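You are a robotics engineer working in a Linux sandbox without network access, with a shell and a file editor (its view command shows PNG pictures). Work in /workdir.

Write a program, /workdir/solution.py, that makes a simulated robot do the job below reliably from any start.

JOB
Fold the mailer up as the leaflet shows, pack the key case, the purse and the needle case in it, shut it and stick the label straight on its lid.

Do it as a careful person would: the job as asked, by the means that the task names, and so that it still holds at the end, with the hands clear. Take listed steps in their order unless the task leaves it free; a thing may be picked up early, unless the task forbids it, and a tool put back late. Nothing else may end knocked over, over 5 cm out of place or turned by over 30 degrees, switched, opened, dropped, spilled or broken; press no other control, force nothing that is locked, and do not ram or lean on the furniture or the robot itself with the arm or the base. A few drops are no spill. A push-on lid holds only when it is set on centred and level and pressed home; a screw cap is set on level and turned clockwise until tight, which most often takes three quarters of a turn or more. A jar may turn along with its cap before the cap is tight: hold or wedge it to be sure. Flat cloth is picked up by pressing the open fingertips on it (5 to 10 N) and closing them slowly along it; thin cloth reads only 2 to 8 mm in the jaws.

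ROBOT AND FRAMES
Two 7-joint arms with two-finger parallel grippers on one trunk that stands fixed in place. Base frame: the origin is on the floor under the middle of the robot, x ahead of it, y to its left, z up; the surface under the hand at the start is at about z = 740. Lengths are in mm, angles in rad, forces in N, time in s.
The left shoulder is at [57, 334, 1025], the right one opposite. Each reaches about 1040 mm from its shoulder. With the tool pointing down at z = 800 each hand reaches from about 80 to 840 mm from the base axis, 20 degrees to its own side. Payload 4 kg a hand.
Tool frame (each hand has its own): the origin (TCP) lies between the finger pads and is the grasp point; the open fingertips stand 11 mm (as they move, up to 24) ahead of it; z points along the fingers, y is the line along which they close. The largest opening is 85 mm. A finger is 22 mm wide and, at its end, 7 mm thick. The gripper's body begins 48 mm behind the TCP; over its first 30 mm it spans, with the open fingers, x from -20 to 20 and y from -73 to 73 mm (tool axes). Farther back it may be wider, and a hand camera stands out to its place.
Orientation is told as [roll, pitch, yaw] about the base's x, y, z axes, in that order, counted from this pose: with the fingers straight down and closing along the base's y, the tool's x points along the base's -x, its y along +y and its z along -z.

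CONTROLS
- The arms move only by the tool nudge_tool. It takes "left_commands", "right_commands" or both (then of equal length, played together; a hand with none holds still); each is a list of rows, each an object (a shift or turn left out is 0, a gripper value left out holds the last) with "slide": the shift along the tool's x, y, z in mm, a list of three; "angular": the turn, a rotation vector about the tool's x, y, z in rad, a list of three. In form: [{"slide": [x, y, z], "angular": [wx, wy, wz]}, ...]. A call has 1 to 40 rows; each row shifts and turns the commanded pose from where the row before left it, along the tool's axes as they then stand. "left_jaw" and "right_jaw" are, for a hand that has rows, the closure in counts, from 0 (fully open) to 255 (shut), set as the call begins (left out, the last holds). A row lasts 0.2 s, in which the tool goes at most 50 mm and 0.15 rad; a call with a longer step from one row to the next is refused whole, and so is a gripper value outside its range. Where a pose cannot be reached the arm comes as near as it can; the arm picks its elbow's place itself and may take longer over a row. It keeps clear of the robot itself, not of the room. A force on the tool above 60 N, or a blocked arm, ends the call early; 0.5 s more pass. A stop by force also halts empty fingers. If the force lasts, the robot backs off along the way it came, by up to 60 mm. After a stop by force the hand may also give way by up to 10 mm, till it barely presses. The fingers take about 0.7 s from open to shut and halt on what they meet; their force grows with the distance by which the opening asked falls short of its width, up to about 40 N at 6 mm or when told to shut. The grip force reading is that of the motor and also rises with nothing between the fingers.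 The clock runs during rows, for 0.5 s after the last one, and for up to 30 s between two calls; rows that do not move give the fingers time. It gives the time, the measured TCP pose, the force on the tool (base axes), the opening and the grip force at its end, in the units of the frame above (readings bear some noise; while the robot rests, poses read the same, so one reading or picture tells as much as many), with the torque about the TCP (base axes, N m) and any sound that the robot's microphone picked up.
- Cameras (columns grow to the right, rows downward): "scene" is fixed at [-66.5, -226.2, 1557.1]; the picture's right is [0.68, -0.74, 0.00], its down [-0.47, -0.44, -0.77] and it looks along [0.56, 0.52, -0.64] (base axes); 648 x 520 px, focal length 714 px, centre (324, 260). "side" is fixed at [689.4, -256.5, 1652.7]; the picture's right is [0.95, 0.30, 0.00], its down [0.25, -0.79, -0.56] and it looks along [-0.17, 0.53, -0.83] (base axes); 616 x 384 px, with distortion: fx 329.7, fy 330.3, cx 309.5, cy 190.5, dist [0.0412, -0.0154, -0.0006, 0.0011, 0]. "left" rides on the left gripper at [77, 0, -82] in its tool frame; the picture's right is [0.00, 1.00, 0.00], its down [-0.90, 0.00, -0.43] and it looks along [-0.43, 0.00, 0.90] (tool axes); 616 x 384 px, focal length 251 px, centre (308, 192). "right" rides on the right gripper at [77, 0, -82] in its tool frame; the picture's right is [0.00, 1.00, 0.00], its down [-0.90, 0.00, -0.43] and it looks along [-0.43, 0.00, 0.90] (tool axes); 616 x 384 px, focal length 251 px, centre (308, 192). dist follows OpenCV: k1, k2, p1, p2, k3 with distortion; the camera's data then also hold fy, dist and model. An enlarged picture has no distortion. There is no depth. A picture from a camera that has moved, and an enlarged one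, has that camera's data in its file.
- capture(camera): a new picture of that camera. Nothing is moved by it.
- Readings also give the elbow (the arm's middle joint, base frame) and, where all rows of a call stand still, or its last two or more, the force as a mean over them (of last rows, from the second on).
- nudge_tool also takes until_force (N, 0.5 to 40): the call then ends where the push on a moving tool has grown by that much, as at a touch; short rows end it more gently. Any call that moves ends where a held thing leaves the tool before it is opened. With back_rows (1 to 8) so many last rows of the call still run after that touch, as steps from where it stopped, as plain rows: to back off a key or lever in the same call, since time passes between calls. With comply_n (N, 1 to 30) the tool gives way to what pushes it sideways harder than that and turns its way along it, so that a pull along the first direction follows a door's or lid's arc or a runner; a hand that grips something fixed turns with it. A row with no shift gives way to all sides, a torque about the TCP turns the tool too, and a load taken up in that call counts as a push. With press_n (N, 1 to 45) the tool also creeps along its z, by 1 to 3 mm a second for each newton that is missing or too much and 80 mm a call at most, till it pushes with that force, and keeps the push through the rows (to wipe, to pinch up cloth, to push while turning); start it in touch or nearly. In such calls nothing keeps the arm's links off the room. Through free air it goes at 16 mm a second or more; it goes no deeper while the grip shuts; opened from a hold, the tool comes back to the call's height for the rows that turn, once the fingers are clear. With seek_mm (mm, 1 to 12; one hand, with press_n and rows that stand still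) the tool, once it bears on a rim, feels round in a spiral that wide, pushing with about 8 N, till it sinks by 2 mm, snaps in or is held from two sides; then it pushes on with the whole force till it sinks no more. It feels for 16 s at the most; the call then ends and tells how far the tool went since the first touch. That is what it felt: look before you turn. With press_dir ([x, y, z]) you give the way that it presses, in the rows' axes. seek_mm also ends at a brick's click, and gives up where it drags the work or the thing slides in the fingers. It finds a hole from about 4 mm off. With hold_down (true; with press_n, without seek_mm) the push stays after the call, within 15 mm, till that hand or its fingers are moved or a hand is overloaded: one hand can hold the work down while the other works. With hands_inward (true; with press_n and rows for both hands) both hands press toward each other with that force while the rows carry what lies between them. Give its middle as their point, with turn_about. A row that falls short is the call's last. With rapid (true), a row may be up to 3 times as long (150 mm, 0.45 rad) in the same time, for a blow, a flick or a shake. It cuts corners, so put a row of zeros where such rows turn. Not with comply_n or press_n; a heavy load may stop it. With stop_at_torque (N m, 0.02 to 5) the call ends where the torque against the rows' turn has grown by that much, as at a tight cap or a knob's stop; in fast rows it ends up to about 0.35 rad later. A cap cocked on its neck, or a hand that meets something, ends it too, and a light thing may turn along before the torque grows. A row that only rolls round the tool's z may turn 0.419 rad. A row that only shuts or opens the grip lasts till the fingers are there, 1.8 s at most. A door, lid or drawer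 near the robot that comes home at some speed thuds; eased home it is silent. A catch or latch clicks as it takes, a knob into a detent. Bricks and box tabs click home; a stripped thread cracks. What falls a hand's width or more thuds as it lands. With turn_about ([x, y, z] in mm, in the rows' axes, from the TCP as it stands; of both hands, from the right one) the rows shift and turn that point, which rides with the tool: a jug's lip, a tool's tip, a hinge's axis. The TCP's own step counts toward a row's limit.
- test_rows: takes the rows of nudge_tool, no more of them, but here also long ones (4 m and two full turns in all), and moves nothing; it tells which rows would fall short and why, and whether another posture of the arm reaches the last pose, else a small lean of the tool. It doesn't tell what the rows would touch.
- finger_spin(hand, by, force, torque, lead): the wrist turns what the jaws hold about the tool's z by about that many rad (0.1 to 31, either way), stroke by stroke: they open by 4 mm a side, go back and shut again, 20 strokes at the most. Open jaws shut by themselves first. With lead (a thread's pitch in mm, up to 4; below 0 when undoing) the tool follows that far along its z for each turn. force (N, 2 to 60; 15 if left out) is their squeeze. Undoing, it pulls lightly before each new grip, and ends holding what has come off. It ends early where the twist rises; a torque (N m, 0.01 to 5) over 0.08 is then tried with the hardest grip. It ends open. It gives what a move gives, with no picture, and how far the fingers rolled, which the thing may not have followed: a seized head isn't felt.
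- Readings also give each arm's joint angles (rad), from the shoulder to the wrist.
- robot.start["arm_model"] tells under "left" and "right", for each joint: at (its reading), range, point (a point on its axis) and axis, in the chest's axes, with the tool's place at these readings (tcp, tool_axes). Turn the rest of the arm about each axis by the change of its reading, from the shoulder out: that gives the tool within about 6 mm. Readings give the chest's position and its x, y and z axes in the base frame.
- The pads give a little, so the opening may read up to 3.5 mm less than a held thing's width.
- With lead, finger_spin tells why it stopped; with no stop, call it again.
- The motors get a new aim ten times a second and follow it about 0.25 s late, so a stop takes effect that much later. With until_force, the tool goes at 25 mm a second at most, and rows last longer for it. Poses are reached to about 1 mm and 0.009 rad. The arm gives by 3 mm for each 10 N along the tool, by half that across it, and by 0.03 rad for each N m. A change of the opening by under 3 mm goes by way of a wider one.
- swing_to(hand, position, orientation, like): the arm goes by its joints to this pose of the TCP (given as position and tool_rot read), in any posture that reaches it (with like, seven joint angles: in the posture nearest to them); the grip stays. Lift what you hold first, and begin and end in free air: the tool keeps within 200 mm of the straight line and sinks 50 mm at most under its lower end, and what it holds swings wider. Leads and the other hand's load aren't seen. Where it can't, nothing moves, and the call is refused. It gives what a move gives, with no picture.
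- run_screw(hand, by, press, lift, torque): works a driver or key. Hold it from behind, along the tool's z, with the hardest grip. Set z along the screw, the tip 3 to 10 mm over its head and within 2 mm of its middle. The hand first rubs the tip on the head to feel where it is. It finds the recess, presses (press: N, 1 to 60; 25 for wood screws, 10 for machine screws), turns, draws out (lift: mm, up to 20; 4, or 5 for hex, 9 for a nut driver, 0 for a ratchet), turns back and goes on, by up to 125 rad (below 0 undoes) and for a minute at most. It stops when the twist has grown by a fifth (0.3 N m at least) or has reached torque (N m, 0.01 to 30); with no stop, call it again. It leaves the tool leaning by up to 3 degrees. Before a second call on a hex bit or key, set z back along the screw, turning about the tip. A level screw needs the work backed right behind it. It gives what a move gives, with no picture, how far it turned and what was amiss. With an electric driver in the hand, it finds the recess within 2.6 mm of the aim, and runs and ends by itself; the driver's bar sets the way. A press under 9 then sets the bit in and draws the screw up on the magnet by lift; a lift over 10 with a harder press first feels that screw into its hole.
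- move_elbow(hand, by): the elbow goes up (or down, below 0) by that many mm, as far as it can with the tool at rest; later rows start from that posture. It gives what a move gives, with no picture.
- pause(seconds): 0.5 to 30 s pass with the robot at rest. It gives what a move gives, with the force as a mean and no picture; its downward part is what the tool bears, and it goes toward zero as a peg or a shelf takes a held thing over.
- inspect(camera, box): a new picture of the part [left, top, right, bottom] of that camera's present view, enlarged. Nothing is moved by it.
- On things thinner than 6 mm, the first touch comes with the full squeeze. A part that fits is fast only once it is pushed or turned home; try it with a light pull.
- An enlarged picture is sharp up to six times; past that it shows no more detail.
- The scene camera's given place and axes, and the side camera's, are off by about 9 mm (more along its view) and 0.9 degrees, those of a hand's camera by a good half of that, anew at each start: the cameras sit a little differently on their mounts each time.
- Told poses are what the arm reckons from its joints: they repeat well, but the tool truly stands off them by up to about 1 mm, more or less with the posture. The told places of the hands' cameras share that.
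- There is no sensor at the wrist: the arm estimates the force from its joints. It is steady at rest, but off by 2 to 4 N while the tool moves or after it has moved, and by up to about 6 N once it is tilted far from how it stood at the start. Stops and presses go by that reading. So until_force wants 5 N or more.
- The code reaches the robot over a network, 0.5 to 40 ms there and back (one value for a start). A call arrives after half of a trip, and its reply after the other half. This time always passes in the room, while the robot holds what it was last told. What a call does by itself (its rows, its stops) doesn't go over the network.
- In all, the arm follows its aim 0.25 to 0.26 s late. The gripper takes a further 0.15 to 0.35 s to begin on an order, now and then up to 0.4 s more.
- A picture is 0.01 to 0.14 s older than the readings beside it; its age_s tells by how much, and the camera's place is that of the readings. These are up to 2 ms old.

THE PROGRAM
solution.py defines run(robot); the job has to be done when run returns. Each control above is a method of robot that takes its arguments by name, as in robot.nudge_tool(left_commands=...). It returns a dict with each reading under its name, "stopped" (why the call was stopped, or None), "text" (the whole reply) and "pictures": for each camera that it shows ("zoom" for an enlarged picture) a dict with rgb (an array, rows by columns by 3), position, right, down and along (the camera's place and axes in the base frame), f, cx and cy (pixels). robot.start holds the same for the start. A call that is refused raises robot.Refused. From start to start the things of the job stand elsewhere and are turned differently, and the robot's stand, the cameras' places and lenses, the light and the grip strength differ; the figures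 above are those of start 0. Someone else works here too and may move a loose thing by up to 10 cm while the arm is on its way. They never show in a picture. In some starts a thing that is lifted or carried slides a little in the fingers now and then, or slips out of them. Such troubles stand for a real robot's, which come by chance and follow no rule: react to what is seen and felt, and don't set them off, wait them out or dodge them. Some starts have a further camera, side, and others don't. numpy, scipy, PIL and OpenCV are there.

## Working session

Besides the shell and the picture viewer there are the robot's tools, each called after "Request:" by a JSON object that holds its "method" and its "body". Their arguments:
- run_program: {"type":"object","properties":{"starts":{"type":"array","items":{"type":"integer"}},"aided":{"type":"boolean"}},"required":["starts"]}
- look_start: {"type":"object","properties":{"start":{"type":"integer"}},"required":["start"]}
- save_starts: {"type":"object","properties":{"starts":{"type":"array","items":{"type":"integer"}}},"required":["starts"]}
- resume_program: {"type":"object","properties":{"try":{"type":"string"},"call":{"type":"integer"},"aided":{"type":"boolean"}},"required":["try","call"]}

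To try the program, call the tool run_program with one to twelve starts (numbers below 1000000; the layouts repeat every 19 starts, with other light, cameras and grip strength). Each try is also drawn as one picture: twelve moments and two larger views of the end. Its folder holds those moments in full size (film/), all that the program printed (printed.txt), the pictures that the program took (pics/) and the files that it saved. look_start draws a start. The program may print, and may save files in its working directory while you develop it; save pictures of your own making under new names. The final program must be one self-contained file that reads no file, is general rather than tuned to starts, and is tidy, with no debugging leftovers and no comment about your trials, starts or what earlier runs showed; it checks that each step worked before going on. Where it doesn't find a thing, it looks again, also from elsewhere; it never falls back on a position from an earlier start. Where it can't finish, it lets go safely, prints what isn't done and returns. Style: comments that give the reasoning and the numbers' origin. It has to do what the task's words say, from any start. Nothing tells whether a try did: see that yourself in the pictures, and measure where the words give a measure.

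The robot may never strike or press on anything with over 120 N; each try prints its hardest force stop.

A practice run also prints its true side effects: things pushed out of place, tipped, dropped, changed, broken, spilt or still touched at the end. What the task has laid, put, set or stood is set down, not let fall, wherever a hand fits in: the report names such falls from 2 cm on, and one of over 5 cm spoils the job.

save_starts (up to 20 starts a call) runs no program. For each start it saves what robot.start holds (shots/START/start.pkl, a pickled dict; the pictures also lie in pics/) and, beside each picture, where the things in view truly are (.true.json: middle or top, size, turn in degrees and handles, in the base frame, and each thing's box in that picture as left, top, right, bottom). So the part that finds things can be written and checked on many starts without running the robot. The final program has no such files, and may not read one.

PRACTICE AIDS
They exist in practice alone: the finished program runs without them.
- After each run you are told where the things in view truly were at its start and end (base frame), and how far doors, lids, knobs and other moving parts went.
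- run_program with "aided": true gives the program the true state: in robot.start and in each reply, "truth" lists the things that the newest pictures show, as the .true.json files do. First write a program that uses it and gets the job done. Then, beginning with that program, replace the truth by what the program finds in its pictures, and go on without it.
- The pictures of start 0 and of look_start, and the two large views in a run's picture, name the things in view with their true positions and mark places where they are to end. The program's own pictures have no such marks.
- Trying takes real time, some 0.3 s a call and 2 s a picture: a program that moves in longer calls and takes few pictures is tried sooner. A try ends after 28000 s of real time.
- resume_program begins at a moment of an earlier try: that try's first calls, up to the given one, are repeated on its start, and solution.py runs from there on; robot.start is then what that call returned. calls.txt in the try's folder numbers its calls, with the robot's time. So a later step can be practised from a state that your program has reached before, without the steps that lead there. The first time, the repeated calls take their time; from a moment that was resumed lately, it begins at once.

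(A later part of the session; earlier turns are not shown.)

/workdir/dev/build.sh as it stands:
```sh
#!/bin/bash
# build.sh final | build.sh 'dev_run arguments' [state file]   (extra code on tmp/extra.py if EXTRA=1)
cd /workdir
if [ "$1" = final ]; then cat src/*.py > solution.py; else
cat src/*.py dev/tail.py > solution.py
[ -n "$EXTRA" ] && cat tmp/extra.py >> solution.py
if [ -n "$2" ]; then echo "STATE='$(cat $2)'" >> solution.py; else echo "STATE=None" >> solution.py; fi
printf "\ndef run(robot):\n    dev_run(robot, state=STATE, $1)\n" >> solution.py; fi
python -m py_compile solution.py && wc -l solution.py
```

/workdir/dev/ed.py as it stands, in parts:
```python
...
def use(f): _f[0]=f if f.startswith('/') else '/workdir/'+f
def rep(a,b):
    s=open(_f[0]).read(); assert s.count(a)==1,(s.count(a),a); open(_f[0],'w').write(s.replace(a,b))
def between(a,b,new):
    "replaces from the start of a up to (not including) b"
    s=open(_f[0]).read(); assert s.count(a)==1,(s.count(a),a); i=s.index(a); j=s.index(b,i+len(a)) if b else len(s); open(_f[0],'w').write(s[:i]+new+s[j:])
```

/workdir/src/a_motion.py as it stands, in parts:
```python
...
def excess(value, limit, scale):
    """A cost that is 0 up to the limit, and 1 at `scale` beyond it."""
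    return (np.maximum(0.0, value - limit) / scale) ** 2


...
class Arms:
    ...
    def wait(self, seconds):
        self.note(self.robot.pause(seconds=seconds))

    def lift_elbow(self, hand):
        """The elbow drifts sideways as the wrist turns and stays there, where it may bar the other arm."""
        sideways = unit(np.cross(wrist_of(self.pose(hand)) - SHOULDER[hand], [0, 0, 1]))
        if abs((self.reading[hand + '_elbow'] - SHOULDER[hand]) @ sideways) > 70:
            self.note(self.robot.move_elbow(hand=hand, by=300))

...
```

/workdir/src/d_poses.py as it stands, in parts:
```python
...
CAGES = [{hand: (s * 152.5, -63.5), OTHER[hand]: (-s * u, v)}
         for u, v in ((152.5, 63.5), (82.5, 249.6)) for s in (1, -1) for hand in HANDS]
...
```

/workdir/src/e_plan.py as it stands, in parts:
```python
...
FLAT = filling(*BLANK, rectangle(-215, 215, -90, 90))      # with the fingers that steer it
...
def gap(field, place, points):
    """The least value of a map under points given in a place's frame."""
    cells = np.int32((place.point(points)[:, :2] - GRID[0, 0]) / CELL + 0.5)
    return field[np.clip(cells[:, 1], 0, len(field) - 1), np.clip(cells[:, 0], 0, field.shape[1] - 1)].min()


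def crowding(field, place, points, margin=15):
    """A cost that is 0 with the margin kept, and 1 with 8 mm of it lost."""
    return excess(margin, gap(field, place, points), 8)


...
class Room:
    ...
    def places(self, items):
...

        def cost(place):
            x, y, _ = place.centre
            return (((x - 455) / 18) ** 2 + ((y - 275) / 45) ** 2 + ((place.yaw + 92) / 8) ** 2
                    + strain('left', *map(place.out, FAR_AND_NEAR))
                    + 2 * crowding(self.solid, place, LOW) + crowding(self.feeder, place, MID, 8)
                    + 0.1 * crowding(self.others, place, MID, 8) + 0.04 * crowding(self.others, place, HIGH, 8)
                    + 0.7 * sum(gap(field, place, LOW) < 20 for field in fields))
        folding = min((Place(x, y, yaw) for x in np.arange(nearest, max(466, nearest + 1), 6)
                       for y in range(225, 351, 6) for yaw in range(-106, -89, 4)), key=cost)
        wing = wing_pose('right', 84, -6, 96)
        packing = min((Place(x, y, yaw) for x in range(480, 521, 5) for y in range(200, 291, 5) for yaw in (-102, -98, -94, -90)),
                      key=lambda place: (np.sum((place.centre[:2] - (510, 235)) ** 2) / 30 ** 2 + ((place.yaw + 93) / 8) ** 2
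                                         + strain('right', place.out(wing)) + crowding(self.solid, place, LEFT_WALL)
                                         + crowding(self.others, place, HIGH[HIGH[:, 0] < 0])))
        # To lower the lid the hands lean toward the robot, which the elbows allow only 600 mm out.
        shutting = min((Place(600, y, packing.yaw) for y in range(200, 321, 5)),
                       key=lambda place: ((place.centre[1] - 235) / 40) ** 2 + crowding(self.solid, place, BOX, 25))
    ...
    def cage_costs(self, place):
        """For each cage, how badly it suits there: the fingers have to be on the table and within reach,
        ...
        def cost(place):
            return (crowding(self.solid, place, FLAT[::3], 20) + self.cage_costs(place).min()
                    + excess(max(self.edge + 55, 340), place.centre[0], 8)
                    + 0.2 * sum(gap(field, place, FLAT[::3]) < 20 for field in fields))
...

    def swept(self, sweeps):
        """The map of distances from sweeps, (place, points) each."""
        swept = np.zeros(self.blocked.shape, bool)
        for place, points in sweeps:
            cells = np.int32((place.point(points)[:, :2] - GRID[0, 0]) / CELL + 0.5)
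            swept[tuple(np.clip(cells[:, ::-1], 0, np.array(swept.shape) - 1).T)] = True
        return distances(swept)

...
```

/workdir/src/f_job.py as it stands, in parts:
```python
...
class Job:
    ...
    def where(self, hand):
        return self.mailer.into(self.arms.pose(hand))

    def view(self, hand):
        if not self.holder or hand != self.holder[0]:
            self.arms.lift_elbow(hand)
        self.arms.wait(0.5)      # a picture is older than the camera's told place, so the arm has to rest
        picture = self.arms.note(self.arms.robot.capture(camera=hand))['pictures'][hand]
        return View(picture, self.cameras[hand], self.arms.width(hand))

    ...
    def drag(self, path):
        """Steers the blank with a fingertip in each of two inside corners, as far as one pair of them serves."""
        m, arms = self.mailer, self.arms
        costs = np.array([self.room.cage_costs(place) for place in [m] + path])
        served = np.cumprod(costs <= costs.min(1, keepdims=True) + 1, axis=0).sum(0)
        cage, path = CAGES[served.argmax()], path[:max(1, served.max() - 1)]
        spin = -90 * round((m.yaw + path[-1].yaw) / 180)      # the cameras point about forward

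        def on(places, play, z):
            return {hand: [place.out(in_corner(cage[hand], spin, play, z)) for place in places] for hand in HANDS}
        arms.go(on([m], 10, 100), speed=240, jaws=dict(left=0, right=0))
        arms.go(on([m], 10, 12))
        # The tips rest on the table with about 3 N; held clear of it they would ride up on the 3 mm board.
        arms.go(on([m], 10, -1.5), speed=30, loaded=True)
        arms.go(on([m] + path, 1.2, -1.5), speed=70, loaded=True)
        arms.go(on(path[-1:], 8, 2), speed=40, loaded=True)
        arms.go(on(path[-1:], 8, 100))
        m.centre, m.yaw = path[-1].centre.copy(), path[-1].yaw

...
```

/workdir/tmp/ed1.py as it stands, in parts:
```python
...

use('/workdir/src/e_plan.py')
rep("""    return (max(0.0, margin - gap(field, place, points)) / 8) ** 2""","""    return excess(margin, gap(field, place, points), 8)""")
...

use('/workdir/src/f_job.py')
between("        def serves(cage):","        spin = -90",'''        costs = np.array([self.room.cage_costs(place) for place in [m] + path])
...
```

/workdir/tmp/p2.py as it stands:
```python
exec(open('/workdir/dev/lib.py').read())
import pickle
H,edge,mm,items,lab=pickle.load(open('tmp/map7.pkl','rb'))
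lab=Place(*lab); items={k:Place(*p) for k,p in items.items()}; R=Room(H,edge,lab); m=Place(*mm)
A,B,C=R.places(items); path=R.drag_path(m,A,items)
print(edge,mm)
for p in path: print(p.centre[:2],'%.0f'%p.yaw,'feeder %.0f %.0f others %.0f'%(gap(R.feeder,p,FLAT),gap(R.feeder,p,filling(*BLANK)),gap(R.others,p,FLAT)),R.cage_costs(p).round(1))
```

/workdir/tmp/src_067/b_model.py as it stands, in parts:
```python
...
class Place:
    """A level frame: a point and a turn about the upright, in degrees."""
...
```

```bash
cd /workdir && cat > tmp/e1.py <<'E'
import sys; sys.path.insert(0,'/workdir/dev')
from ed import *
use('src/e_plan.py')
between("        def cost(place):\n            return (crowding(self.solid, place, FLAT[::3], 20)","    def swept(self",'''        def cost(place):
            return (crowding(self.solid, place, FLAT[::3], 20) + excess(max(self.edge + 55, 340), place.centre[0], 8)
                    + 0.2 * sum(gap(field, place, FLAT[::3]) < 20 for field in fields))
        middle = len(asides) // 2
        totals, paths = np.where(asides.any(1), np.inf, 0), [[]] * len(asides)
        before = self.cage_costs(start)[None]
        for part in np.arange(1, count + 1) / count:
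            centre = start.centre + part * (goal.centre - start.centre)
            places = [Place(*centre[:2] + aside, start.yaw + part * angle) for aside in asides]
            cages = np.array([self.cage_costs(place) for place in places])      # one has to serve for a whole step
            onward = totals + swerve + np.maximum(cages[:, None], before).min(-1)
            paths = [paths[k] + [place] for k, place in zip(onward.argmin(1), places)]
            totals, before = onward.min(1) + [cost(place) for place in places], cages
        return paths[middle]

''')
use('src/f_job.py')
rep("        if not self.holder or hand != self.holder[0]:\n            self.arms.lift_elbow(hand)\n        self.arms.wait(0.5)","        self.arms.lift_elbow(hand)\n        self.arms.wait(0.5)")
rep("""        served = np.cumprod(costs <= costs.min(1, keepdims=True) + 1, axis=0).sum(0)
        cage, path = CAGES[served.argmax()], path[:max(1, served.max() - 1)]
""","""        costs = np.maximum(costs[:-1], costs[1:])
        served = np.cumprod(costs <= costs.min(1, keepdims=True) + 1, axis=0).sum(0)
        cage, path = CAGES[served.argmax()], path[:served.max()]
""")
E
python tmp/e1.py; python tmp/p2.py;  python tmp/p1.py 2>&1 | cut -c1-170 && python dev/sweep.py 3 17 0 2>&1 | cut -c1-400
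```

```text
308.0 (np.float64(446.4271520587492), np.float64(263.93710960799575), np.float64(30.070190756334277))
[446.4 250.5] 25 feeder 99 99 others 83 [ 179.2  617.6 1759.5    0.   772.4  500.2 2778.1    0. ]
[462.5 237.1] 21 feeder 79 79 others 89 [ 194.9  481.  1659.6    0.   848.   362.7 2829.8    0. ]
[478.5 223.6] 16 feeder 53 53 others 96 [ 223.1  372.4 1561.3    0.   967.6  277.2 2877.2    0. ]
[478.5 226.2] 11 feeder 46 46 others 101 [ 271.7  281.1 1481.8    0.4 1210.9  214.8 3028.1    0. ]
[494.5 228.7] 6 feeder 35 35 others 96 [ 319.7  262.  1523.6    4.2 1540.5  224.5 3316.5    0. ]
[494.6 231.3] 2 feeder 30 30 others 80 [ 378.   183.9 1421.3   12.4 1832.   163.1 3430.5    0. ]
[494.6 233.8] -3 feeder 29 29 others 60 [ 438.9  118.5 1310.    25.6 2132.1  109.2 3516.6    0. ]
[494.6 236.4] -8 feeder 23 23 others 46 [ 501.9   67.  1191.7   44.  2434.5   64.5 3573.3    0.1]
[478.6 223. ] -13 feeder 8 13 others 59 [ 565.3    1.2  838.4   75.2 2388.4    1.2 3139.3    7.3]
[462.6 257.5] -17 feeder 26 44 others 50 [ 687.2    0.   849.3  122.3 3034.2    0.  3485.3   25.2]
[462.7 260.1] -22 feeder 20 34 others 48 [ 808.8    0.   728.5  158.8 3293.6    0.  3433.9   30.5]
[446.7 262.6] -27 feeder 22 25 others 61 [ 915.4    0.   559.5  223.6 3390.7    0.  3187.3   62.8]
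[430.7 265.2] -32 feeder 22 25 others 65 [1023.4    0.   448.9  298.5 3446.2    0.  2942.   105. ]
[414.7 267.7] -36 feeder 22 22 others 61 [1129.6    0.   390.6  381.5 3458.5    0.  2694.   155.8]
[414.7 270.3] -41 feeder 18 18 others 44 [1270.6    0.   304.9  426.5 3573.     0.  2511.9  170. ]
[414.8 272.9] -46 feeder 17 17 others 34 [1412.9    0.   222.9  472.7 3652.8    0.  2303.1  187.5]
[414.8 275.4] -51 feeder 17 17 others 32 [1553.1    0.   149.9  519.8 3696.4    0.  2075.   209.1]
[414.8 278. ] -55 feeder 18 18 others 34 [1687.9    0.    92.2  577.9 3703.2    0.  1836.3  245.5]
[414.8 280.5] -60 feeder 25 25 others 37 [1814.2    0.    54.3  658.4 3672.9    0.  1596.3  308.9]
[414.9 283.1] -65 feeder 22 22 others 32 [1929.3    0.    30.3  759.7 3606.3    0.  1364.4  398.1]
[414.9 285.7] -70 feeder 23 23 others 30 [2030.5    0.    17.3  879.8 3504.8    0.  1145.6  511.8]
[414.9 288.2] -74 feeder 26 26 others 25 [2115.8    0.     7.6 1016.2 3370.2    0.   936.7  647.8]
[414.9 290.8] -79 feeder 34 34 others 28 [2183.4    0.     1.6 1166.4 3205.3    0.   742.1  803.9]
[414.9 293.3] -84 feeder 48 48 others 41 [2231.9    0.     0.  1327.6 3013.3    0.   566.5  977.2]
[415.  295.9] -89 feeder 54 61 others 56 [2260.3    0.     0.  1493.3 2797.8    0.   411.1 1161.3]
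[431.  314.4] -93 feeder 60 66 others 50 [2608.3    0.     0.  1893.4 2986.1    0.2  445.3 1585.8]
[447. 333.] -98 feeder 69 69 others 26 [2985.2    0.     0.  2365.6 3163.1    3.6  474.2 2088.3]
0 A [447. 261.] -94.0 B [500. 230.] -94.0 235.0 low 14 feed 6 mid 22 high 6 late 42 path 14 moved 1 askew 0 1.0s
1 A [453. 279.] -94.0 B [500. 230.] -94.0 235.0 low 16 feed 49 mid 24 high 20 late 72 path 16 moved 2 askew 20 1.1s
2 A [453. 285.] -90.0 B [500. 230.] -94.0 235.0 low 43 feed 38 mid -9 high -25 late 53 path 22 moved 0 askew 15 0.9s
3 A [435. 321.] -106.0 B [480. 260.] -102.0 235.0 low 8 feed -18 mid 8 high 13 late 28 path 6 moved 3 askew 5 1.2s
4 A [453. 285.] -94.0 B [500. 230.] -94.0 235.0 low 79 feed 69 mid 44 high 24 late 94 path 8 moved 2 askew 30 1.2s
5 A [441. 345.] -98.0 B [500. 230.] -94.0 235.0 low 38 feed -4 mid 74 high 83 late 37 path 8 moved 1 askew 25 1.0s
6 A [453. 303.] -90.0 B [500. 230.] -94.0 235.0 low 68 feed 99 mid 12 high -8 late 141 path 70 moved 2 askew -5 1.1s
7 A [447. 333.] -98.0 B [500. 230.] -94.0 235.0 low 23 feed 4 mid 40 high 20 late 36 path 8 moved 1 askew 0 1.9s
8 A [447. 309.] -98.0 B [500. 230.] -94.0 255.0 low 22 feed 6 mid 21 high 4 late 28 path 22 moved 2 askew 10 1.1s
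9 A [453. 261.] -90.0 B [500. 230.] -94.0 235.0 low 48 feed 47 mid 20 high 4 late 117 path 17 moved 1 askew 10 1.1s
10 A [453. 273.] -94.0 B [500. 230.] -94.0 235.0 low 20 feed 17 mid 28 high 20 late 67 path 11 moved 1 askew 25 1.0s
11 A [447. 297.] -98.0 B [500. 230.] -94.0 235.0 low 36 feed 4 mid 56 high 36 late 56 path 34 moved 2 askew 25 1.0s
12 A [453. 303.] -90.0 B [500. 230.] -94.0 235.0 low 26 feed 4 mid 12 high -8 late 54 path 18 moved 1 askew 5 1.0s
13 A [453. 285.] -94.0 B [500. 230.] -94.0 235.0 low 48 feed 120 mid 43 high 28 late 118 path 29 moved 2 askew 25 1.2s
14 A [453. 285.] -94.0 B [500. 230.] -94.0 235.0 low 22 feed 4 mid 44 high 28 late 108 path 16 moved 2 askew 15 1.1s
15 A [459. 309.] -94.0 B [500. 230.] -94.0 235.0 low 98 feed 90 mid 66 high 48 late 94 path 8 moved 2 askew 20 0.8s
16 A [463. 309.] -98.0 B [500. 230.] -94.0 235.0 low 103 feed 105 mid 79 high 44 late 97 path 16 moved 2 askew 20 0.7s
17 A [435. 345.] -106.0 B [485. 245.] -94.0 295.0 low 9 feed -11 mid 16 high -17 late 13 path 9 moved 0 askew 5 1.1s
18 A [447. 339.] -98.0 B [500. 230.] -94.0 245.0 low 17 feed 4 mid 25 high 24 late 23 path 16 moved 1 askew -5 0.9s
3 feeder {'true_wall_back': 6} over {'side_wall_leftl': 120}
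3 t589 shut r 29mm 0.11 J[6, 7] at[ 539   -1 1083]
17 feeder {'true_wall_back': 3} over {}
17 t585 
0 feeder {} over {'side_wall_rightr': 137, 'peelr': 111}
0 t579 
```

```bash
cd /workdir && dev/build.sh ""
```

```text
1916 solution.py
```

Request:
{"method": "run_program", "body": {"starts": [26,41,55,38,48,52,43,40], "aided": true}}

```text
start 26: the program ran to its end; ended at 862 s after 429 calls; force stops 0; side effects: none; picture: runs/068_start26/film.png
truly, at the start (base frame, mm): mailer middle [446.0, 264.0, 741.0], turned 30.0 degrees; key case middle [495.0, 624.0, 748.0], turned -154.0 degrees; mailer inside top [444.0, 267.0, 743.0], turned 30.0 degrees; purse middle [650.0, 711.0, 749.0], turned 152.0 degrees; needle case middle [645.0, 597.0, 748.0], turned -52.0 degrees; label middle [583.0, -4.0, 815.0], turned -73.0 degrees; mailer tuck flap middle [306.0, 507.0, 741.0], turned to -0.0 degrees (shut 90.0, open 0.0); mailer right lid wing middle [449.0, 485.0, 741.0], turned to 0.0 degrees (shut 90.0, open 0.0); mailer lid middle [351.0, 429.0, 741.0], turned to -0.0 degrees (shut 90.0, open 0.0); mailer left front ear middle [388.0, 120.0, 741.0], turned to -0.0 degrees (shut 90.0, open 0.0); mailer right back ear middle [505.0, 407.0, 741.0], turned to 0.0 degrees (shut 90.0, open 0.0); mailer left wall top middle [298.0, 178.0, 741.0], turned to -0.0 degrees (shut 90.0, open 0.0); mailer left outer wall middle [331.0, 197.0, 741.0], turned to -0.0 degrees (shut 90.0, open 0.0); mailer left inner wall middle [266.0, 160.0, 741.0], turned to -0.0 degrees (shut 90.0, open 0.0); mailer back wall middle [398.0, 347.0, 741.0], turned to -0.0 degrees (shut 90.0, open 0.0); mailer front wall middle [494.0, 181.0, 741.0], turned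 to 0.0 degrees (shut 90.0, open 0.0)
truly, at the end (base frame, mm): mailer middle [609.0, 225.0, 741.0], turned -99.0 degrees; key case middle [609.0, 224.0, 751.0], turned 170.0 degrees; mailer inside top [613.0, 224.0, 743.0], turned -99.0 degrees; purse middle [608.0, 226.0, 769.0], turned 169.0 degrees; needle case middle [611.0, 224.0, 786.0], turned -8.0 degrees; label middle [583.0, -4.0, 815.0], turned -73.0 degrees; label feeder middle [618.0, 6.0, 777.0], turned -73.0 degrees; mailer tuck flap middle [576.0, 230.0, 915.0], turned to 43.1 degrees (shut 90.0, open 0.0); mailer right lid wing middle [604.0, 136.0, 845.0], turned to 87.0 degrees (shut 90.0, open 0.0); leather gusset middle [593.0, -153.0, 805.0], turned -90.0 degrees; mailer right wall top middle [594.0, 131.0, 811.0], turned to 90.2 degrees (shut 90.0, open 0.0); mailer left lid wing middle [633.0, 310.0, 845.0], turned to 86.9 degrees (shut 90.0, open 0.0); mailer right front ear middle [558.0, 137.0, 777.0], turned to 89.5 degrees (shut 90.0, open 0.0); mailer right outer wall middle [593.0, 127.0, 776.0], turned to 89.6 degrees (shut 90.0, open 0.0); pocket wall middle [534.0, -205.0, 805.0], turned -90.0 degrees; mailer right back ear middle [629.0, 125.0, 776.0], turned to 89.5 degrees (shut 90.0, open 0.0)
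truly, parts that move: mailer tuck flap turns from 90 (shut) to 0 (open) degrees: -0 at the start, -14.9 to 89.8 on the way, 43.1 at the end; mailer right lid wing turns from 90 (shut) to 0 (open) degrees: 0 at the start, -0.5 to 97 on the way, 87 at the end; mailer lid turns from 90 (shut) to 0 (open) degrees: -0 at the start, -0.1 to 47.5 on the way, 38 at the end; mailer left front ear turns from 90 (shut) to 0 (open) degrees: -0 at the start, -18.1 to 150.2 on the way, 89.5 at the end; mailer right back ear turns from 90 (shut) to 0 (open) degrees: 0 at the start, -22.9 to 150.8 on the way, 89.5 at the end; mailer left wall top turns from 90 (shut) to 0 (open) degrees: -0 at the start, -0.5 to 94 on the way, 92.7 at the end; mailer left outer wall turns from 90 (shut) to 0 (open) degrees: -0 at the start, -0 to 90.4 on the way, 89.6 at the end; mailer left inner wall turns from 90 (shut) to 0 (open) degrees: -0 at the start, -0.1 to 138.8 on the way, 86.6 at the end
FAILED in shut the flap would not fold

start 41: the program ran to its end; ended at 779 s after 405 calls; force stops 0; side effects: none; picture: runs/068_start41/film.png
truly, at the start (base frame, mm): mailer middle [409.0, 266.0, 741.0], turned -97.0 degrees; key case middle [376.0, 573.0, 748.0], turned 154.0 degrees; mailer inside top [412.0, 265.0, 743.0], turned -97.0 degrees; purse middle [564.0, 605.0, 749.0], turned 5.0 degrees; needle case middle [296.0, 469.0, 748.0], turned 178.0 degrees; label middle [575.0, 5.0, 815.0], turned -78.0 degrees; mailer left inner wall middle [434.0, 472.0, 741.0], turned to 0.0 degrees (shut 90.0, open 0.0); mailer left wall top middle [429.0, 435.0, 741.0], turned to 0.0 degrees (shut 90.0, open 0.0); leaflet middle [746.0, 627.0, 873.0], turned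 -96.0 degrees; mailer right inner wall middle [383.0, 59.0, 741.0], turned to 0.0 degrees (shut 90.0, open 0.0); mailer left outer wall middle [425.0, 398.0, 741.0], turned to 0.0 degrees (shut 90.0, open 0.0); mailer right wall top middle [388.0, 96.0, 741.0], turned to 0.0 degrees (shut 90.0, open 0.0); mailer left back ear middle [517.0, 376.0, 741.0], turned to 0.0 degrees (shut 90.0, open 0.0); mailer right outer wall middle [392.0, 134.0, 741.0], turned to 0.0 degrees (shut 90.0, open 0.0); leather gusset middle [493.0, -153.0, 805.0], turned -90.0 degrees; mailer right front ear middle [300.0, 156.0, 741.0], turned to -0.0 degrees (shut 90.0, open 0.0)
truly, at the end (base frame, mm): mailer middle [610.0, 237.0, 741.0], turned -97.0 degrees; key case middle [602.0, 235.0, 751.0], turned 174.0 degrees; mailer inside top [614.0, 236.0, 743.0], turned -97.0 degrees; purse middle [605.0, 235.0, 769.0], turned -4.0 degrees; needle case middle [614.0, 234.0, 786.0], turned -7.0 degrees; label middle [575.0, 5.0, 815.0], turned -78.0 degrees; mailer tuck flap middle [575.0, 241.0, 917.0], turned to 32.9 degrees (shut 90.0, open 0.0); label feeder middle [611.0, 12.0, 777.0], turned -78.0 degrees; mailer right lid wing middle [607.0, 148.0, 844.0], turned to 87.2 degrees (shut 90.0, open 0.0); mailer right wall top middle [598.0, 142.0, 811.0], turned to 90.3 degrees (shut 90.0, open 0.0); leather gusset middle [493.0, -153.0, 805.0], turned -90.0 degrees; mailer left lid wing middle [629.0, 323.0, 844.0], turned to 87.2 degrees (shut 90.0, open 0.0); mailer right front ear middle [562.0, 147.0, 777.0], turned to 89.5 degrees (shut 90.0, open 0.0); mailer right outer wall middle [598.0, 139.0, 776.0], turned to 89.6 degrees (shut 90.0, open 0.0); mailer right inner wall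 middle [599.0, 146.0, 776.0], turned to 89.1 degrees (shut 90.0, open 0.0); mailer left wall top middle [622.0, 331.0, 810.0], turned to 92.9 degrees (shut 90.0, open 0.0)
truly, parts that move: mailer left inner wall turns from 90 (shut) to 0 (open) degrees: 0 at the start, 0 to 138.1 on the way, 86.5 at the end; mailer left wall top turns from 90 (shut) to 0 (open) degrees: 0 at the start, -0.4 to 94.3 on the way, 92.9 at the end; mailer right inner wall turns from 90 (shut) to 0 (open) degrees: 0 at the start, 0 to 137.6 on the way, 89.1 at the end; mailer left outer wall turns from 90 (shut) to 0 (open) degrees: 0 at the start, -0.1 to 90.4 on the way, 89.6 at the end; mailer right wall top turns from 90 (shut) to 0 (open) degrees: 0 at the start, -0.5 to 92.7 on the way, 90.3 at the end; mailer left back ear turns from 90 (shut) to 0 (open) degrees: 0 at the start, -23.3 to 145.5 on the way, 89.5 at the end; mailer right outer wall turns from 90 (shut) to 0 (open) degrees: 0 at the start, -0.1 to 90.8 on the way, 89.6 at the end; mailer right front ear turns from 90 (shut) to 0 (open) degrees: -0 at the start, -17.6 to 149.9 on the way, 89.5 at the end
FAILED in shut a move was stopped: stopped in row 12 (right hand): the arm was blocked (upper arm on something outside); the

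start 55: the program ran to its end; ended at 702 s after 357 calls; force stops 0; side effects: none; picture: runs/068_start55/film.png
truly, at the start (base frame, mm): mailer middle [446.0, 377.0, 741.0], turned -64.0 degrees; key case middle [597.0, 661.0, 748.0], turned 165.0 degrees; mailer inside top [450.0, 378.0, 743.0], turned -64.0 degrees; purse middle [318.0, 679.0, 749.0], turned -95.0 degrees; needle case middle [421.0, 746.0, 748.0], turned 82.0 degrees; label middle [606.0, 61.0, 815.0], turned -65.0 degrees; mailer left back ear middle [477.0, 528.0, 741.0], turned to 0.0 degrees (shut 90.0, open 0.0); mailer left lid wing middle [568.0, 562.0, 741.0], turned to 0.0 degrees (shut 90.0, open 0.0); mailer left wall top middle [371.0, 530.0, 741.0], turned to 0.0 degrees (shut 90.0, open 0.0); mailer left outer wall middle [388.0, 496.0, 741.0], turned to 0.0 degrees (shut 90.0, open 0.0); mailer left inner wall middle [354.0, 563.0, 741.0], turned to 0.0 degrees (shut 90.0, open 0.0); mailer back wall middle [533.0, 419.0, 741.0], turned to -0.0 degrees (shut 90.0, open 0.0); mailer lid middle [617.0, 461.0, 741.0], turned to -0.0 degrees (shut 90.0, open 0.0); pocket wall middle [484.0, -155.0, 805.0], turned -90.0 degrees; leather gusset middle [543.0, -103.0, 805.0], turned -90.0 degrees; top frame middle [365.0, -155.0, 761.0], turned -90.0 degrees
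truly, at the end (base frame, mm): mailer middle [605.0, 291.0, 741.0], turned -95.0 degrees; key case middle [608.0, 290.0, 751.0], turned 175.0 degrees; mailer inside top [609.0, 291.0, 743.0], turned -95.0 degrees; purse middle [609.0, 291.0, 769.0], turned -6.0 degrees; needle case middle [611.0, 289.0, 786.0], turned -5.0 degrees; label middle [606.0, 61.0, 815.0], turned -65.0 degrees; mailer tuck flap middle [570.0, 294.0, 914.0], turned to 40.9 degrees (shut 90.0, open 0.0); mailer right lid wing middle [606.0, 203.0, 844.0], turned to 87.1 degrees (shut 90.0, open 0.0); leather gusset middle [543.0, -103.0, 805.0], turned -90.0 degrees; label feeder middle [639.0, 77.0, 777.0], turned -65.0 degrees; mailer right wall top middle [596.0, 197.0, 810.0], turned to 91.8 degrees (shut 90.0, open 0.0); mailer left lid wing middle [622.0, 379.0, 844.0], turned to 87.1 degrees (shut 90.0, open 0.0); mailer right front ear middle [560.0, 200.0, 777.0], turned to 89.5 degrees (shut 90.0, open 0.0); mailer right outer wall middle [596.0, 193.0, 776.0], turned to 89.6 degrees (shut 90.0, open 0.0); mailer right inner wall middle [597.0, 200.0, 776.0], turned to 87.6 degrees (shut 90.0, open 0.0); mailer right back ear middle [632.0, 194.0, 776.0], turned to 89.5 degrees (shut 90.0, open 0.0)
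truly, parts that move: mailer left back ear turns from 90 (shut) to 0 (open) degrees: 0 at the start, -23.2 to 147.5 on the way, 89.5 at the end; mailer left lid wing turns from 90 (shut) to 0 (open) degrees: 0 at the start, -0.3 to 94.9 on the way, 87.1 at the end; mailer left wall top turns from 90 (shut) to 0 (open) degrees: 0 at the start, -0.6 to 94 on the way, 92.5 at the end; mailer left outer wall turns from 90 (shut) to 0 (open) degrees: 0 at the start, -0.1 to 90.4 on the way, 89.6 at the end; mailer left inner wall turns from 90 (shut) to 0 (open) degrees: 0 at the start, 0 to 139.5 on the way, 86.8 at the end; mailer back wall turns from 90 (shut) to 0 (open) degrees: -0 at the start, -0.1 to 146.1 on the way, 86.6 at the end; mailer lid turns from 90 (shut) to 0 (open) degrees: -0 at the start, -0.1 to 48.2 on the way, 39.2 at the end; mailer right back ear turns from 90 (shut) to 0 (open) degrees: 0 at the start, -23.2 to 151.8 on the way, 89.5 at the end
FAILED in shut a move was stopped: stopped in row 12 (right hand): the arm was blocked (upper arm on something outside); the

start 38: the program ran to its end; ended at 762 s after 390 calls; force stops 0; side effects: none; picture: runs/068_start38/film.png
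truly, at the start (base frame, mm): mailer middle [414.0, 255.0, 741.0], turned -94.0 degrees; key case middle [347.0, 651.0, 748.0], turned -139.0 degrees; mailer inside top [418.0, 254.0, 743.0], turned -94.0 degrees; purse middle [629.0, 473.0, 749.0], turned 101.0 degrees; needle case middle [630.0, 591.0, 748.0], turned -43.0 degrees; label middle [679.0, -31.0, 815.0], turned -53.0 degrees; mailer right wall top middle [403.0, 84.0, 741.0], turned to 0.0 degrees (shut 90.0, open 0.0); mailer right outer wall middle [405.0, 122.0, 741.0], turned to 0.0 degrees (shut 90.0, open 0.0); mailer right back ear middle [501.0, 126.0, 741.0], turned to 0.0 degrees (shut 90.0, open 0.0); mailer right inner wall middle [401.0, 47.0, 741.0], turned to 0.0 degrees (shut 90.0, open 0.0); mailer right front ear middle [312.0, 138.0, 741.0], turned to -0.0 degrees (shut 90.0, open 0.0); mailer right lid wing middle [597.0, 130.0, 741.0], turned to 0.0 degrees (shut 90.0, open 0.0); mailer left inner wall middle [427.0, 462.0, 741.0], turned to 0.0 degrees (shut 90.0, open 0.0); mailer back wall middle [510.0, 249.0, 741.0], turned to -0.0 degrees (shut 90.0, open 0.0); mailer left wall top middle [424.0, 425.0, 741.0], turned to 0.0 degrees (shut 90.0, open 0.0); mailer lid middle [604.0, 243.0, 741.0], turned to -0.0 degrees (shut 90.0, open 0.0)
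truly, at the end (base frame, mm): mailer middle [611.0, 230.0, 741.0], turned -99.0 degrees; key case middle [608.0, 232.0, 751.0], turned 171.0 degrees; mailer inside top [615.0, 229.0, 743.0], turned -99.0 degrees; purse middle [610.0, 232.0, 769.0], turned -9.0 degrees; needle case middle [617.0, 232.0, 786.0], turned -10.0 degrees; label middle [679.0, -31.0, 815.0], turned -53.0 degrees; mailer tuck flap middle [576.0, 235.0, 915.0], turned to 38.3 degrees (shut 90.0, open 0.0); mailer right lid wing middle [606.0, 141.0, 844.0], turned to 87.2 degrees (shut 90.0, open 0.0); mailer right wall top middle [596.0, 136.0, 811.0], turned to 90.2 degrees (shut 90.0, open 0.0); mailer left lid wing middle [633.0, 316.0, 844.0], turned to 87.1 degrees (shut 90.0, open 0.0); mailer right front ear middle [560.0, 141.0, 777.0], turned to 89.5 degrees (shut 90.0, open 0.0); leather gusset middle [543.0, -203.0, 805.0], turned -90.0 degrees; mailer right outer wall middle [595.0, 132.0, 776.0], turned to 89.6 degrees (shut 90.0, open 0.0); mailer right inner wall middle [596.0, 139.0, 776.0], turned to 89.2 degrees (shut 90.0, open 0.0); mailer left wall top middle [625.0, 324.0, 810.0], turned to 92.9 degrees (shut 90.0, open 0.0); mailer right back ear middle [631.0, 130.0, 776.0], turned to 89.5 degrees (shut 90.0, open 0.0)
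truly, parts that move: mailer right wall top turns from 90 (shut) to 0 (open) degrees: 0 at the start, -0.6 to 92.1 on the way, 90.2 at the end; mailer right outer wall turns from 90 (shut) to 0 (open) degrees: 0 at the start, -0.1 to 90.5 on the way, 89.6 at the end; mailer right back ear turns from 90 (shut) to 0 (open) degrees: 0 at the start, -20.8 to 151.1 on the way, 89.5 at the end; mailer right inner wall turns from 90 (shut) to 0 (open) degrees: 0 at the start, 0 to 139 on the way, 89.2 at the end; mailer right front ear turns from 90 (shut) to 0 (open) degrees: -0 at the start, -16.7 to 149.8 on the way, 89.5 at the end; mailer right lid wing turns from 90 (shut) to 0 (open) degrees: 0 at the start, 0 to 97.5 on the way, 87.2 at the end; mailer left inner wall turns from 90 (shut) to 0 (open) degrees: 0 at the start, -0.1 to 137.6 on the way, 86.3 at the end; mailer back wall turns from 90 (shut) to 0 (open) degrees: -0 at the start, -0.1 to 145.3 on the way, 86.6 at the end
FAILED in shut a move was stopped: stopped in row 12 (right hand): the arm was blocked (upper arm on something outside); the

start 48: the program ran to its end; ended at 712 s after 344 calls; force stops 0; side effects: purse was let fall 3 cm into its place; picture: runs/068_start48/film.png
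truly, at the start (base frame, mm): mailer middle [451.0, 184.0, 741.0], turned -98.0 degrees; key case middle [347.0, 659.0, 748.0], turned 16.0 degrees; mailer inside top [455.0, 184.0, 743.0], turned -98.0 degrees; purse middle [343.0, 552.0, 749.0], turned 100.0 degrees; needle case middle [603.0, 603.0, 748.0], turned 92.0 degrees; label middle [672.0, -25.0, 815.0], turned -119.0 degrees; mailer left inner wall middle [479.0, 391.0, 741.0], turned to 0.0 degrees (shut 90.0, open 0.0); mailer right outer wall middle [434.0, 52.0, 741.0], turned to 0.0 degrees (shut 90.0, open 0.0); mailer right wall top middle [429.0, 15.0, 741.0], turned to 0.0 degrees (shut 90.0, open 0.0); mailer right back ear middle [529.0, 50.0, 741.0], turned to 0.0 degrees (shut 90.0, open 0.0); mailer right inner wall middle [424.0, -22.0, 741.0], turned to 0.0 degrees (shut 90.0, open 0.0); mailer right front ear middle [341.0, 76.0, 741.0], turned to -0.0 degrees (shut 90.0, open 0.0); mailer left wall top middle [474.0, 354.0, 741.0], turned to 0.0 degrees (shut 90.0, open 0.0); mailer back wall middle [547.0, 171.0, 741.0], turned to -0.0 degrees (shut 90.0, open 0.0); mailer front wall middle [357.0, 197.0, 741.0], turned to 0.0 degrees (shut 90.0, open 0.0); mailer right lid wing middle [626.0, 47.0, 741.0], turned to 0.0 degrees (shut 90.0, open 0.0)
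truly, at the end (base frame, mm): mailer middle [513.0, 98.0, 741.0], turned -115.0 degrees; key case middle [535.0, 175.0, 767.0], turned 157.0 degrees; mailer inside top [517.0, 97.0, 743.0], turned -115.0 degrees; purse middle [519.0, 141.0, 752.0], turned 156.0 degrees; needle case middle [521.0, 120.0, 769.0], turned -22.0 degrees; label middle [672.0, -25.0, 815.0], turned -119.0 degrees; mailer right lid wing middle [523.0, -30.0, 870.0], turned to -0.2 degrees (shut 90.0, open 0.0); mailer tuck flap middle [560.0, 77.0, 960.0], turned to 4.1 degrees (shut 90.0, open 0.0); mailer left lid wing middle [583.0, 165.0, 868.0], turned to 84.2 degrees (shut 90.0, open 0.0); mailer lid middle [569.0, 73.0, 870.0], turned to 10.2 degrees (shut 90.0, open 0.0); mailer left wall top middle [553.0, 185.0, 810.0], turned to 93.8 degrees (shut 90.0, open 0.0); mailer right wall top middle [473.0, 12.0, 811.0], turned to 90.0 degrees (shut 90.0, open 0.0); mailer left back ear middle [586.0, 170.0, 777.0], turned to 89.5 degrees (shut 90.0, open 0.0); mailer right back ear middle [507.0, -4.0, 777.0], turned to 89.5 degrees (shut 90.0, open 0.0); mailer left outer wall middle [554.0, 188.0, 776.0], turned to 89.6 degrees (shut 90.0, open 0.0); mailer right outer wall middle [472.0, 9.0, 776.0], turned to 89.6 degrees (shut 90.0, open 0.0)
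truly, parts that move: mailer left inner wall turns from 90 (shut) to 0 (open) degrees: 0 at the start, 0 to 137.4 on the way, 85.6 at the end; mailer right outer wall turns from 90 (shut) to 0 (open) degrees: 0 at the start, -0.4 to 90.6 on the way, 89.6 at the end; mailer right wall top turns from 90 (shut) to 0 (open) degrees: 0 at the start, -0.7 to 91.8 on the way, 90 at the end; mailer right back ear turns from 90 (shut) to 0 (open) degrees: 0 at the start, -22.6 to 149.7 on the way, 89.5 at the end; mailer right inner wall turns from 90 (shut) to 0 (open) degrees: 0 at the start, 0 to 135 on the way, 89.4 at the end; mailer right front ear turns from 90 (shut) to 0 (open) degrees: -0 at the start, -17.6 to 150.1 on the way, 89.5 at the end; mailer left wall top turns from 90 (shut) to 0 (open) degrees: 0 at the start, -0.3 to 95 on the way, 93.8 at the end; mailer back wall turns from 90 (shut) to 0 (open) degrees: -0 at the start, -0.1 to 145.9 on the way, 85.1 at the end
FAILED in wings a wing was not caught

start 52: the program ran to its end; ended at 919 s after 466 calls; force stops 0; side effects: none; picture: runs/068_start52/film.png
truly, at the start (base frame, mm): mailer middle [477.0, 252.0, 741.0], turned -118.0 degrees; key case middle [366.0, 452.0, 748.0], turned 36.0 degrees; mailer inside top [481.0, 250.0, 743.0], turned -118.0 degrees; purse middle [617.0, 588.0, 749.0], turned -35.0 degrees; needle case middle [513.0, 540.0, 748.0], turned -33.0 degrees; label middle [602.0, -50.0, 815.0], turned -90.0 degrees; mailer right inner wall middle [380.0, 68.0, 741.0], turned to 0.0 degrees (shut 90.0, open 0.0); mailer right wall top middle [398.0, 101.0, 741.0], turned to 0.0 degrees (shut 90.0, open 0.0); mailer right outer wall middle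 [415.0, 134.0, 741.0], turned to 0.0 degrees (shut 90.0, open 0.0); mailer right front ear middle [336.0, 188.0, 741.0], turned to -0.0 degrees (shut 90.0, open 0.0); mailer right back ear middle [504.0, 100.0, 741.0], turned to 0.0 degrees (shut 90.0, open 0.0); mailer left front ear middle [450.0, 405.0, 741.0], turned to -0.0 degrees (shut 90.0, open 0.0); mailer right lid wing middle [594.0, 64.0, 741.0], turned to 0.0 degrees (shut 90.0, open 0.0); mailer front wall middle [392.0, 297.0, 741.0], turned to 0.0 degrees (shut 90.0, open 0.0); mailer back wall middle [562.0, 208.0, 741.0], turned to -0.0 degrees (shut 90.0, open 0.0); mailer left inner wall middle [574.0, 437.0, 741.0], turned to 0.0 degrees (shut 90.0, open 0.0)
truly, at the end (base frame, mm): mailer middle [599.0, 236.0, 741.0], turned -93.0 degrees; key case middle [595.0, 235.0, 751.0], turned -2.0 degrees; purse middle [597.0, 234.0, 769.0], turned -3.0 degrees; needle case middle [604.0, 235.0, 786.0], turned 175.0 degrees; label middle [600.0, 214.0, 810.0], turned -91.0 degrees; mailer lid middle [600.0, 236.0, 808.0], turned to 91.3 degrees (shut 90.0, open 0.0); mailer left wall top middle [604.0, 331.0, 810.0], turned to 91.7 degrees (shut 90.0, open 0.0); mailer front wall middle [536.0, 239.0, 776.0], turned to 86.0 degrees (shut 90.0, open 0.0); mailer tuck flap middle [541.0, 239.0, 775.0], turned to 88.3 degrees (shut 90.0, open 0.0); mailer right wall top middle [595.0, 141.0, 810.0], turned to 91.4 degrees (shut 90.0, open 0.0); mailer left lid wing middle [604.0, 323.0, 782.0], turned to 88.1 degrees (shut 90.0, open 0.0); mailer left front ear middle [568.0, 332.0, 777.0], turned to 89.5 degrees (shut 90.0, open 0.0); mailer left inner wall middle [604.0, 328.0, 776.0], turned to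 88.7 degrees (shut 90.0, open 0.0); mailer right lid wing middle [596.0, 148.0, 782.0], turned to 88.2 degrees (shut 90.0, open 0.0); mailer right front ear middle [559.0, 142.0, 777.0], turned to 89.5 degrees (shut 90.0, open 0.0); mailer left outer wall middle [604.0, 334.0, 776.0], turned to 89.6 degrees (shut 90.0, open 0.0)
truly, parts that move: mailer right inner wall turns from 90 (shut) to 0 (open) degrees: 0 at the start, 0 to 138.4 on the way, 89 at the end; mailer right wall top turns from 90 (shut) to 0 (open) degrees: 0 at the start, -0.5 to 93.9 on the way, 91.4 at the end; mailer right outer wall turns from 90 (shut) to 0 (open) degrees: 0 at the start, -0.1 to 90.5 on the way, 89.6 at the end; mailer right front ear turns from 90 (shut) to 0 (open) degrees: -0 at the start, -21.6 to 152.2 on the way, 89.5 at the end; mailer right back ear turns from 90 (shut) to 0 (open) degrees: 0 at the start, -21.8 to 151.4 on the way, 89.6 at the end; mailer left front ear turns from 90 (shut) to 0 (open) degrees: -0 at the start, -21.6 to 148.7 on the way, 89.5 at the end; mailer right lid wing turns from 90 (shut) to 0 (open) degrees: 0 at the start, 0 to 97.1 on the way, 88.2 at the end; mailer front wall turns from 90 (shut) to 0 (open) degrees: 0 at the start, 0 to 144.3 on the way, 86 at the end
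OK t919 real 2050

start 43: the program ran to its end; ended at 248 s after 138 calls; force stops 0; side effects: none; picture: runs/068_start43/film.png
truly, at the start (base frame, mm): mailer middle [472.0, 286.0, 741.0], turned -111.0 degrees; key case middle [408.0, 636.0, 748.0], turned -71.0 degrees; mailer inside top [476.0, 285.0, 743.0], turned -111.0 degrees; purse middle [308.0, 635.0, 749.0], turned -114.0 degrees; needle case middle [553.0, 682.0, 748.0], turned 176.0 degrees; label middle [587.0, 20.0, 815.0], turned -124.0 degrees; mailer right inner wall middle [398.0, 92.0, 742.0], turned to 0.0 degrees (shut 90.0, open 0.0); mailer right wall top middle [412.0, 126.0, 742.0], turned to 0.0 degrees (shut 90.0, open 0.0); mailer right outer wall middle [425.0, 162.0, 742.0], turned to 0.0 degrees (shut 90.0, open 0.0); mailer right front ear middle [340.0, 205.0, 741.0], turned to -0.0 degrees (shut 90.0, open 0.0); mailer right back ear middle [517.0, 138.0, 742.0], turned to 0.0 degrees (shut 90.0, open 0.0); leather gusset middle [543.0, -153.0, 805.0], turned -90.0 degrees; pocket wall middle [484.0, -205.0, 805.0], turned -90.0 degrees; label feeder middle [617.0, -1.0, 777.0], turned -124.0 degrees; mailer left front ear middle [427.0, 434.0, 742.0], turned to 0.0 degrees (shut 90.0, open 0.0); mailer left inner wall middle [546.0, 481.0, 742.0], turned to 0.0 degrees (shut 90.0, open 0.0)
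truly, at the end (base frame, mm): mailer middle [452.0, 348.0, 741.0], turned -99.0 degrees; key case middle [410.0, 698.0, 748.0], turned 91.0 degrees; mailer inside top [456.0, 347.0, 743.0], turned -99.0 degrees; purse middle [308.0, 635.0, 749.0], turned -114.0 degrees; needle case middle [553.0, 682.0, 748.0], turned 176.0 degrees; label middle [587.0, 20.0, 815.0], turned -124.0 degrees; mailer right lid wing middle [506.0, 225.0, 870.0], turned to 0.3 degrees (shut 90.0, open 0.0); mailer left lid wing middle [540.0, 448.0, 870.0], turned to 0.3 degrees (shut 90.0, open 0.0); mailer tuck flap middle [525.0, 337.0, 960.0], turned to 10.2 degrees (shut 90.0, open 0.0); mailer right inner wall middle [421.0, 142.0, 742.0], turned to 0.4 degrees (shut 90.0, open 0.0); mailer lid middle [523.0, 337.0, 870.0], turned to 0.9 degrees (shut 90.0, open 0.0); mailer right back ear middle [502.0, 216.0, 774.0], turned to -9.2 degrees (shut 90.0, open 0.0); mailer right wall top middle [426.0, 179.0, 742.0], turned to -0.4 degrees (shut 90.0, open 0.0); mailer right front ear middle [366.0, 237.0, 774.0], turned to -8.0 degrees (shut 90.0, open 0.0); leaflet middle [765.0, 653.0, 873.0], turned -80.0 degrees; mailer left back ear middle [538.0, 458.0, 774.0], turned to -9.2 degrees (shut 90.0, open 0.0)
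truly, parts that move: mailer right inner wall turns from 90 (shut) to 0 (open) degrees: 0 at the start, -0.1 to 0.5 on the way, 0.4 at the end; mailer right wall top turns from 90 (shut) to 0 (open) degrees: 0 at the start, -0.4 to 0 on the way, -0.4 at the end; mailer right outer wall turns from 90 (shut) to 0 (open) degrees: 0 at the start, 0 to 0.5 on the way, 0 at the end; mailer right front ear turns from 90 (shut) to 0 (open) degrees: -0 at the start, -20.5 to 0.4 on the way, -8 at the end; mailer right back ear turns from 90 (shut) to 0 (open) degrees: 0 at the start, -23.8 to 0.4 on the way, -9.2 at the end; mailer left front ear turns from 90 (shut) to 0 (open) degrees: 0 at the start, -20.5 to 0.2 on the way, -8 at the end; mailer left inner wall turns from 90 (shut) to 0 (open) degrees: 0 at the start, 0 to 0 on the way, 0 at the end; mailer left wall top turns from 90 (shut) to 0 (open) degrees: 0 at the start, -0.1 to 0 on the way, -0.1 at the end
FAILED in back_wall a move was stopped: left hand out of reach, approached as far as the arm can: row 1 (row 1: joint 6, 7 at its

start 40: the program ran to its end; ended at 758 s after 381 calls; force stops 0; side effects: none; picture: runs/068_start40/film.png
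truly, at the start (base frame, mm): mailer middle [451.0, 257.0, 741.0], turned -97.0 degrees; key case middle [398.0, 598.0, 748.0], turned -158.0 degrees; mailer inside top [454.0, 257.0, 743.0], turned -97.0 degrees; purse middle [427.0, 734.0, 749.0], turned -160.0 degrees; needle case middle [673.0, 538.0, 748.0], turned -25.0 degrees; label middle [777.0, 87.0, 815.0], turned -72.0 degrees; lid middle [-20.0, 700.0, 1093.0], turned 0.0 degrees; button tin middle [-20.0, 700.0, 1017.0], turned 0.0 degrees; mailer right inner wall middle [426.0, 50.0, 741.0], turned to 0.0 degrees (shut 90.0, open 0.0); mailer right wall top middle [430.0, 87.0, 741.0], turned to 0.0 degrees (shut 90.0, open 0.0); mailer right front ear middle [342.0, 147.0, 741.0], turned to -0.0 degrees (shut 90.0, open 0.0); mailer right outer wall middle [435.0, 125.0, 741.0], turned to 0.0 degrees (shut 90.0, open 0.0); mailer right back ear middle [530.0, 124.0, 741.0], turned to 0.0 degrees (shut 90.0, open 0.0); mailer front wall middle [355.0, 268.0, 741.0], turned to 0.0 degrees (shut 90.0, open 0.0); mailer back wall middle [546.0, 246.0, 741.0], turned to -0.0 degrees (shut 90.0, open 0.0); top frame middle [415.0, -205.0, 761.0], turned -90.0 degrees
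truly, at the end (base frame, mm): mailer middle [618.0, 227.0, 741.0], turned -99.0 degrees; key case middle [616.0, 228.0, 751.0], turned 170.0 degrees; mailer inside top [622.0, 227.0, 743.0], turned -99.0 degrees; purse middle [616.0, 227.0, 769.0], turned 170.0 degrees; needle case middle [615.0, 228.0, 786.0], turned -10.0 degrees; label middle [777.0, 87.0, 815.0], turned -72.0 degrees; mailer tuck flap middle [583.0, 233.0, 915.0], turned to 39.8 degrees (shut 90.0, open 0.0); mailer right lid wing middle [613.0, 139.0, 844.0], turned to 87.1 degrees (shut 90.0, open 0.0); leather gusset middle [593.0, -153.0, 805.0], turned -90.0 degrees; mailer right wall top middle [603.0, 133.0, 810.0], turned to 91.3 degrees (shut 90.0, open 0.0); mailer left lid wing middle [641.0, 313.0, 844.0], turned to 87.0 degrees (shut 90.0, open 0.0); mailer right front ear middle [567.0, 139.0, 777.0], turned to 89.5 degrees (shut 90.0, open 0.0); mailer right outer wall middle [602.0, 130.0, 776.0], turned to 89.6 degrees (shut 90.0, open 0.0); pocket wall middle [534.0, -205.0, 805.0], turned -90.0 degrees; mailer right inner wall middle [603.0, 137.0, 776.0], turned to 88.1 degrees (shut 90.0, open 0.0); mailer right back ear middle [638.0, 128.0, 776.0], turned to 89.5 degrees (shut 90.0, open 0.0)
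truly, parts that move: mailer right inner wall turns from 90 (shut) to 0 (open) degrees: 0 at the start, 0 to 138.1 on the way, 88.1 at the end; mailer right wall top turns from 90 (shut) to 0 (open) degrees: 0 at the start, -0.9 to 93.4 on the way, 91.3 at the end; mailer right front ear turns from 90 (shut) to 0 (open) degrees: -0 at the start, -16.3 to 152.8 on the way, 89.5 at the end; mailer right outer wall turns from 90 (shut) to 0 (open) degrees: 0 at the start, -0.1 to 90.5 on the way, 89.6 at the end; mailer right back ear turns from 90 (shut) to 0 (open) degrees: 0 at the start, -25.3 to 149.7 on the way, 89.5 at the end; mailer front wall turns from 90 (shut) to 0 (open) degrees: 0 at the start, 0 to 142.3 on the way, 85.6 at the end; mailer back wall turns from 90 (shut) to 0 (open) degrees: -0 at the start, -0.1 to 146.9 on the way, 86.9 at the end; mailer left inner wall turns from 90 (shut) to 0 (open) degrees: 0 at the start, 0 to 138.8 on the way, 86.6 at the end
FAILED in shut the flap would not fold
```

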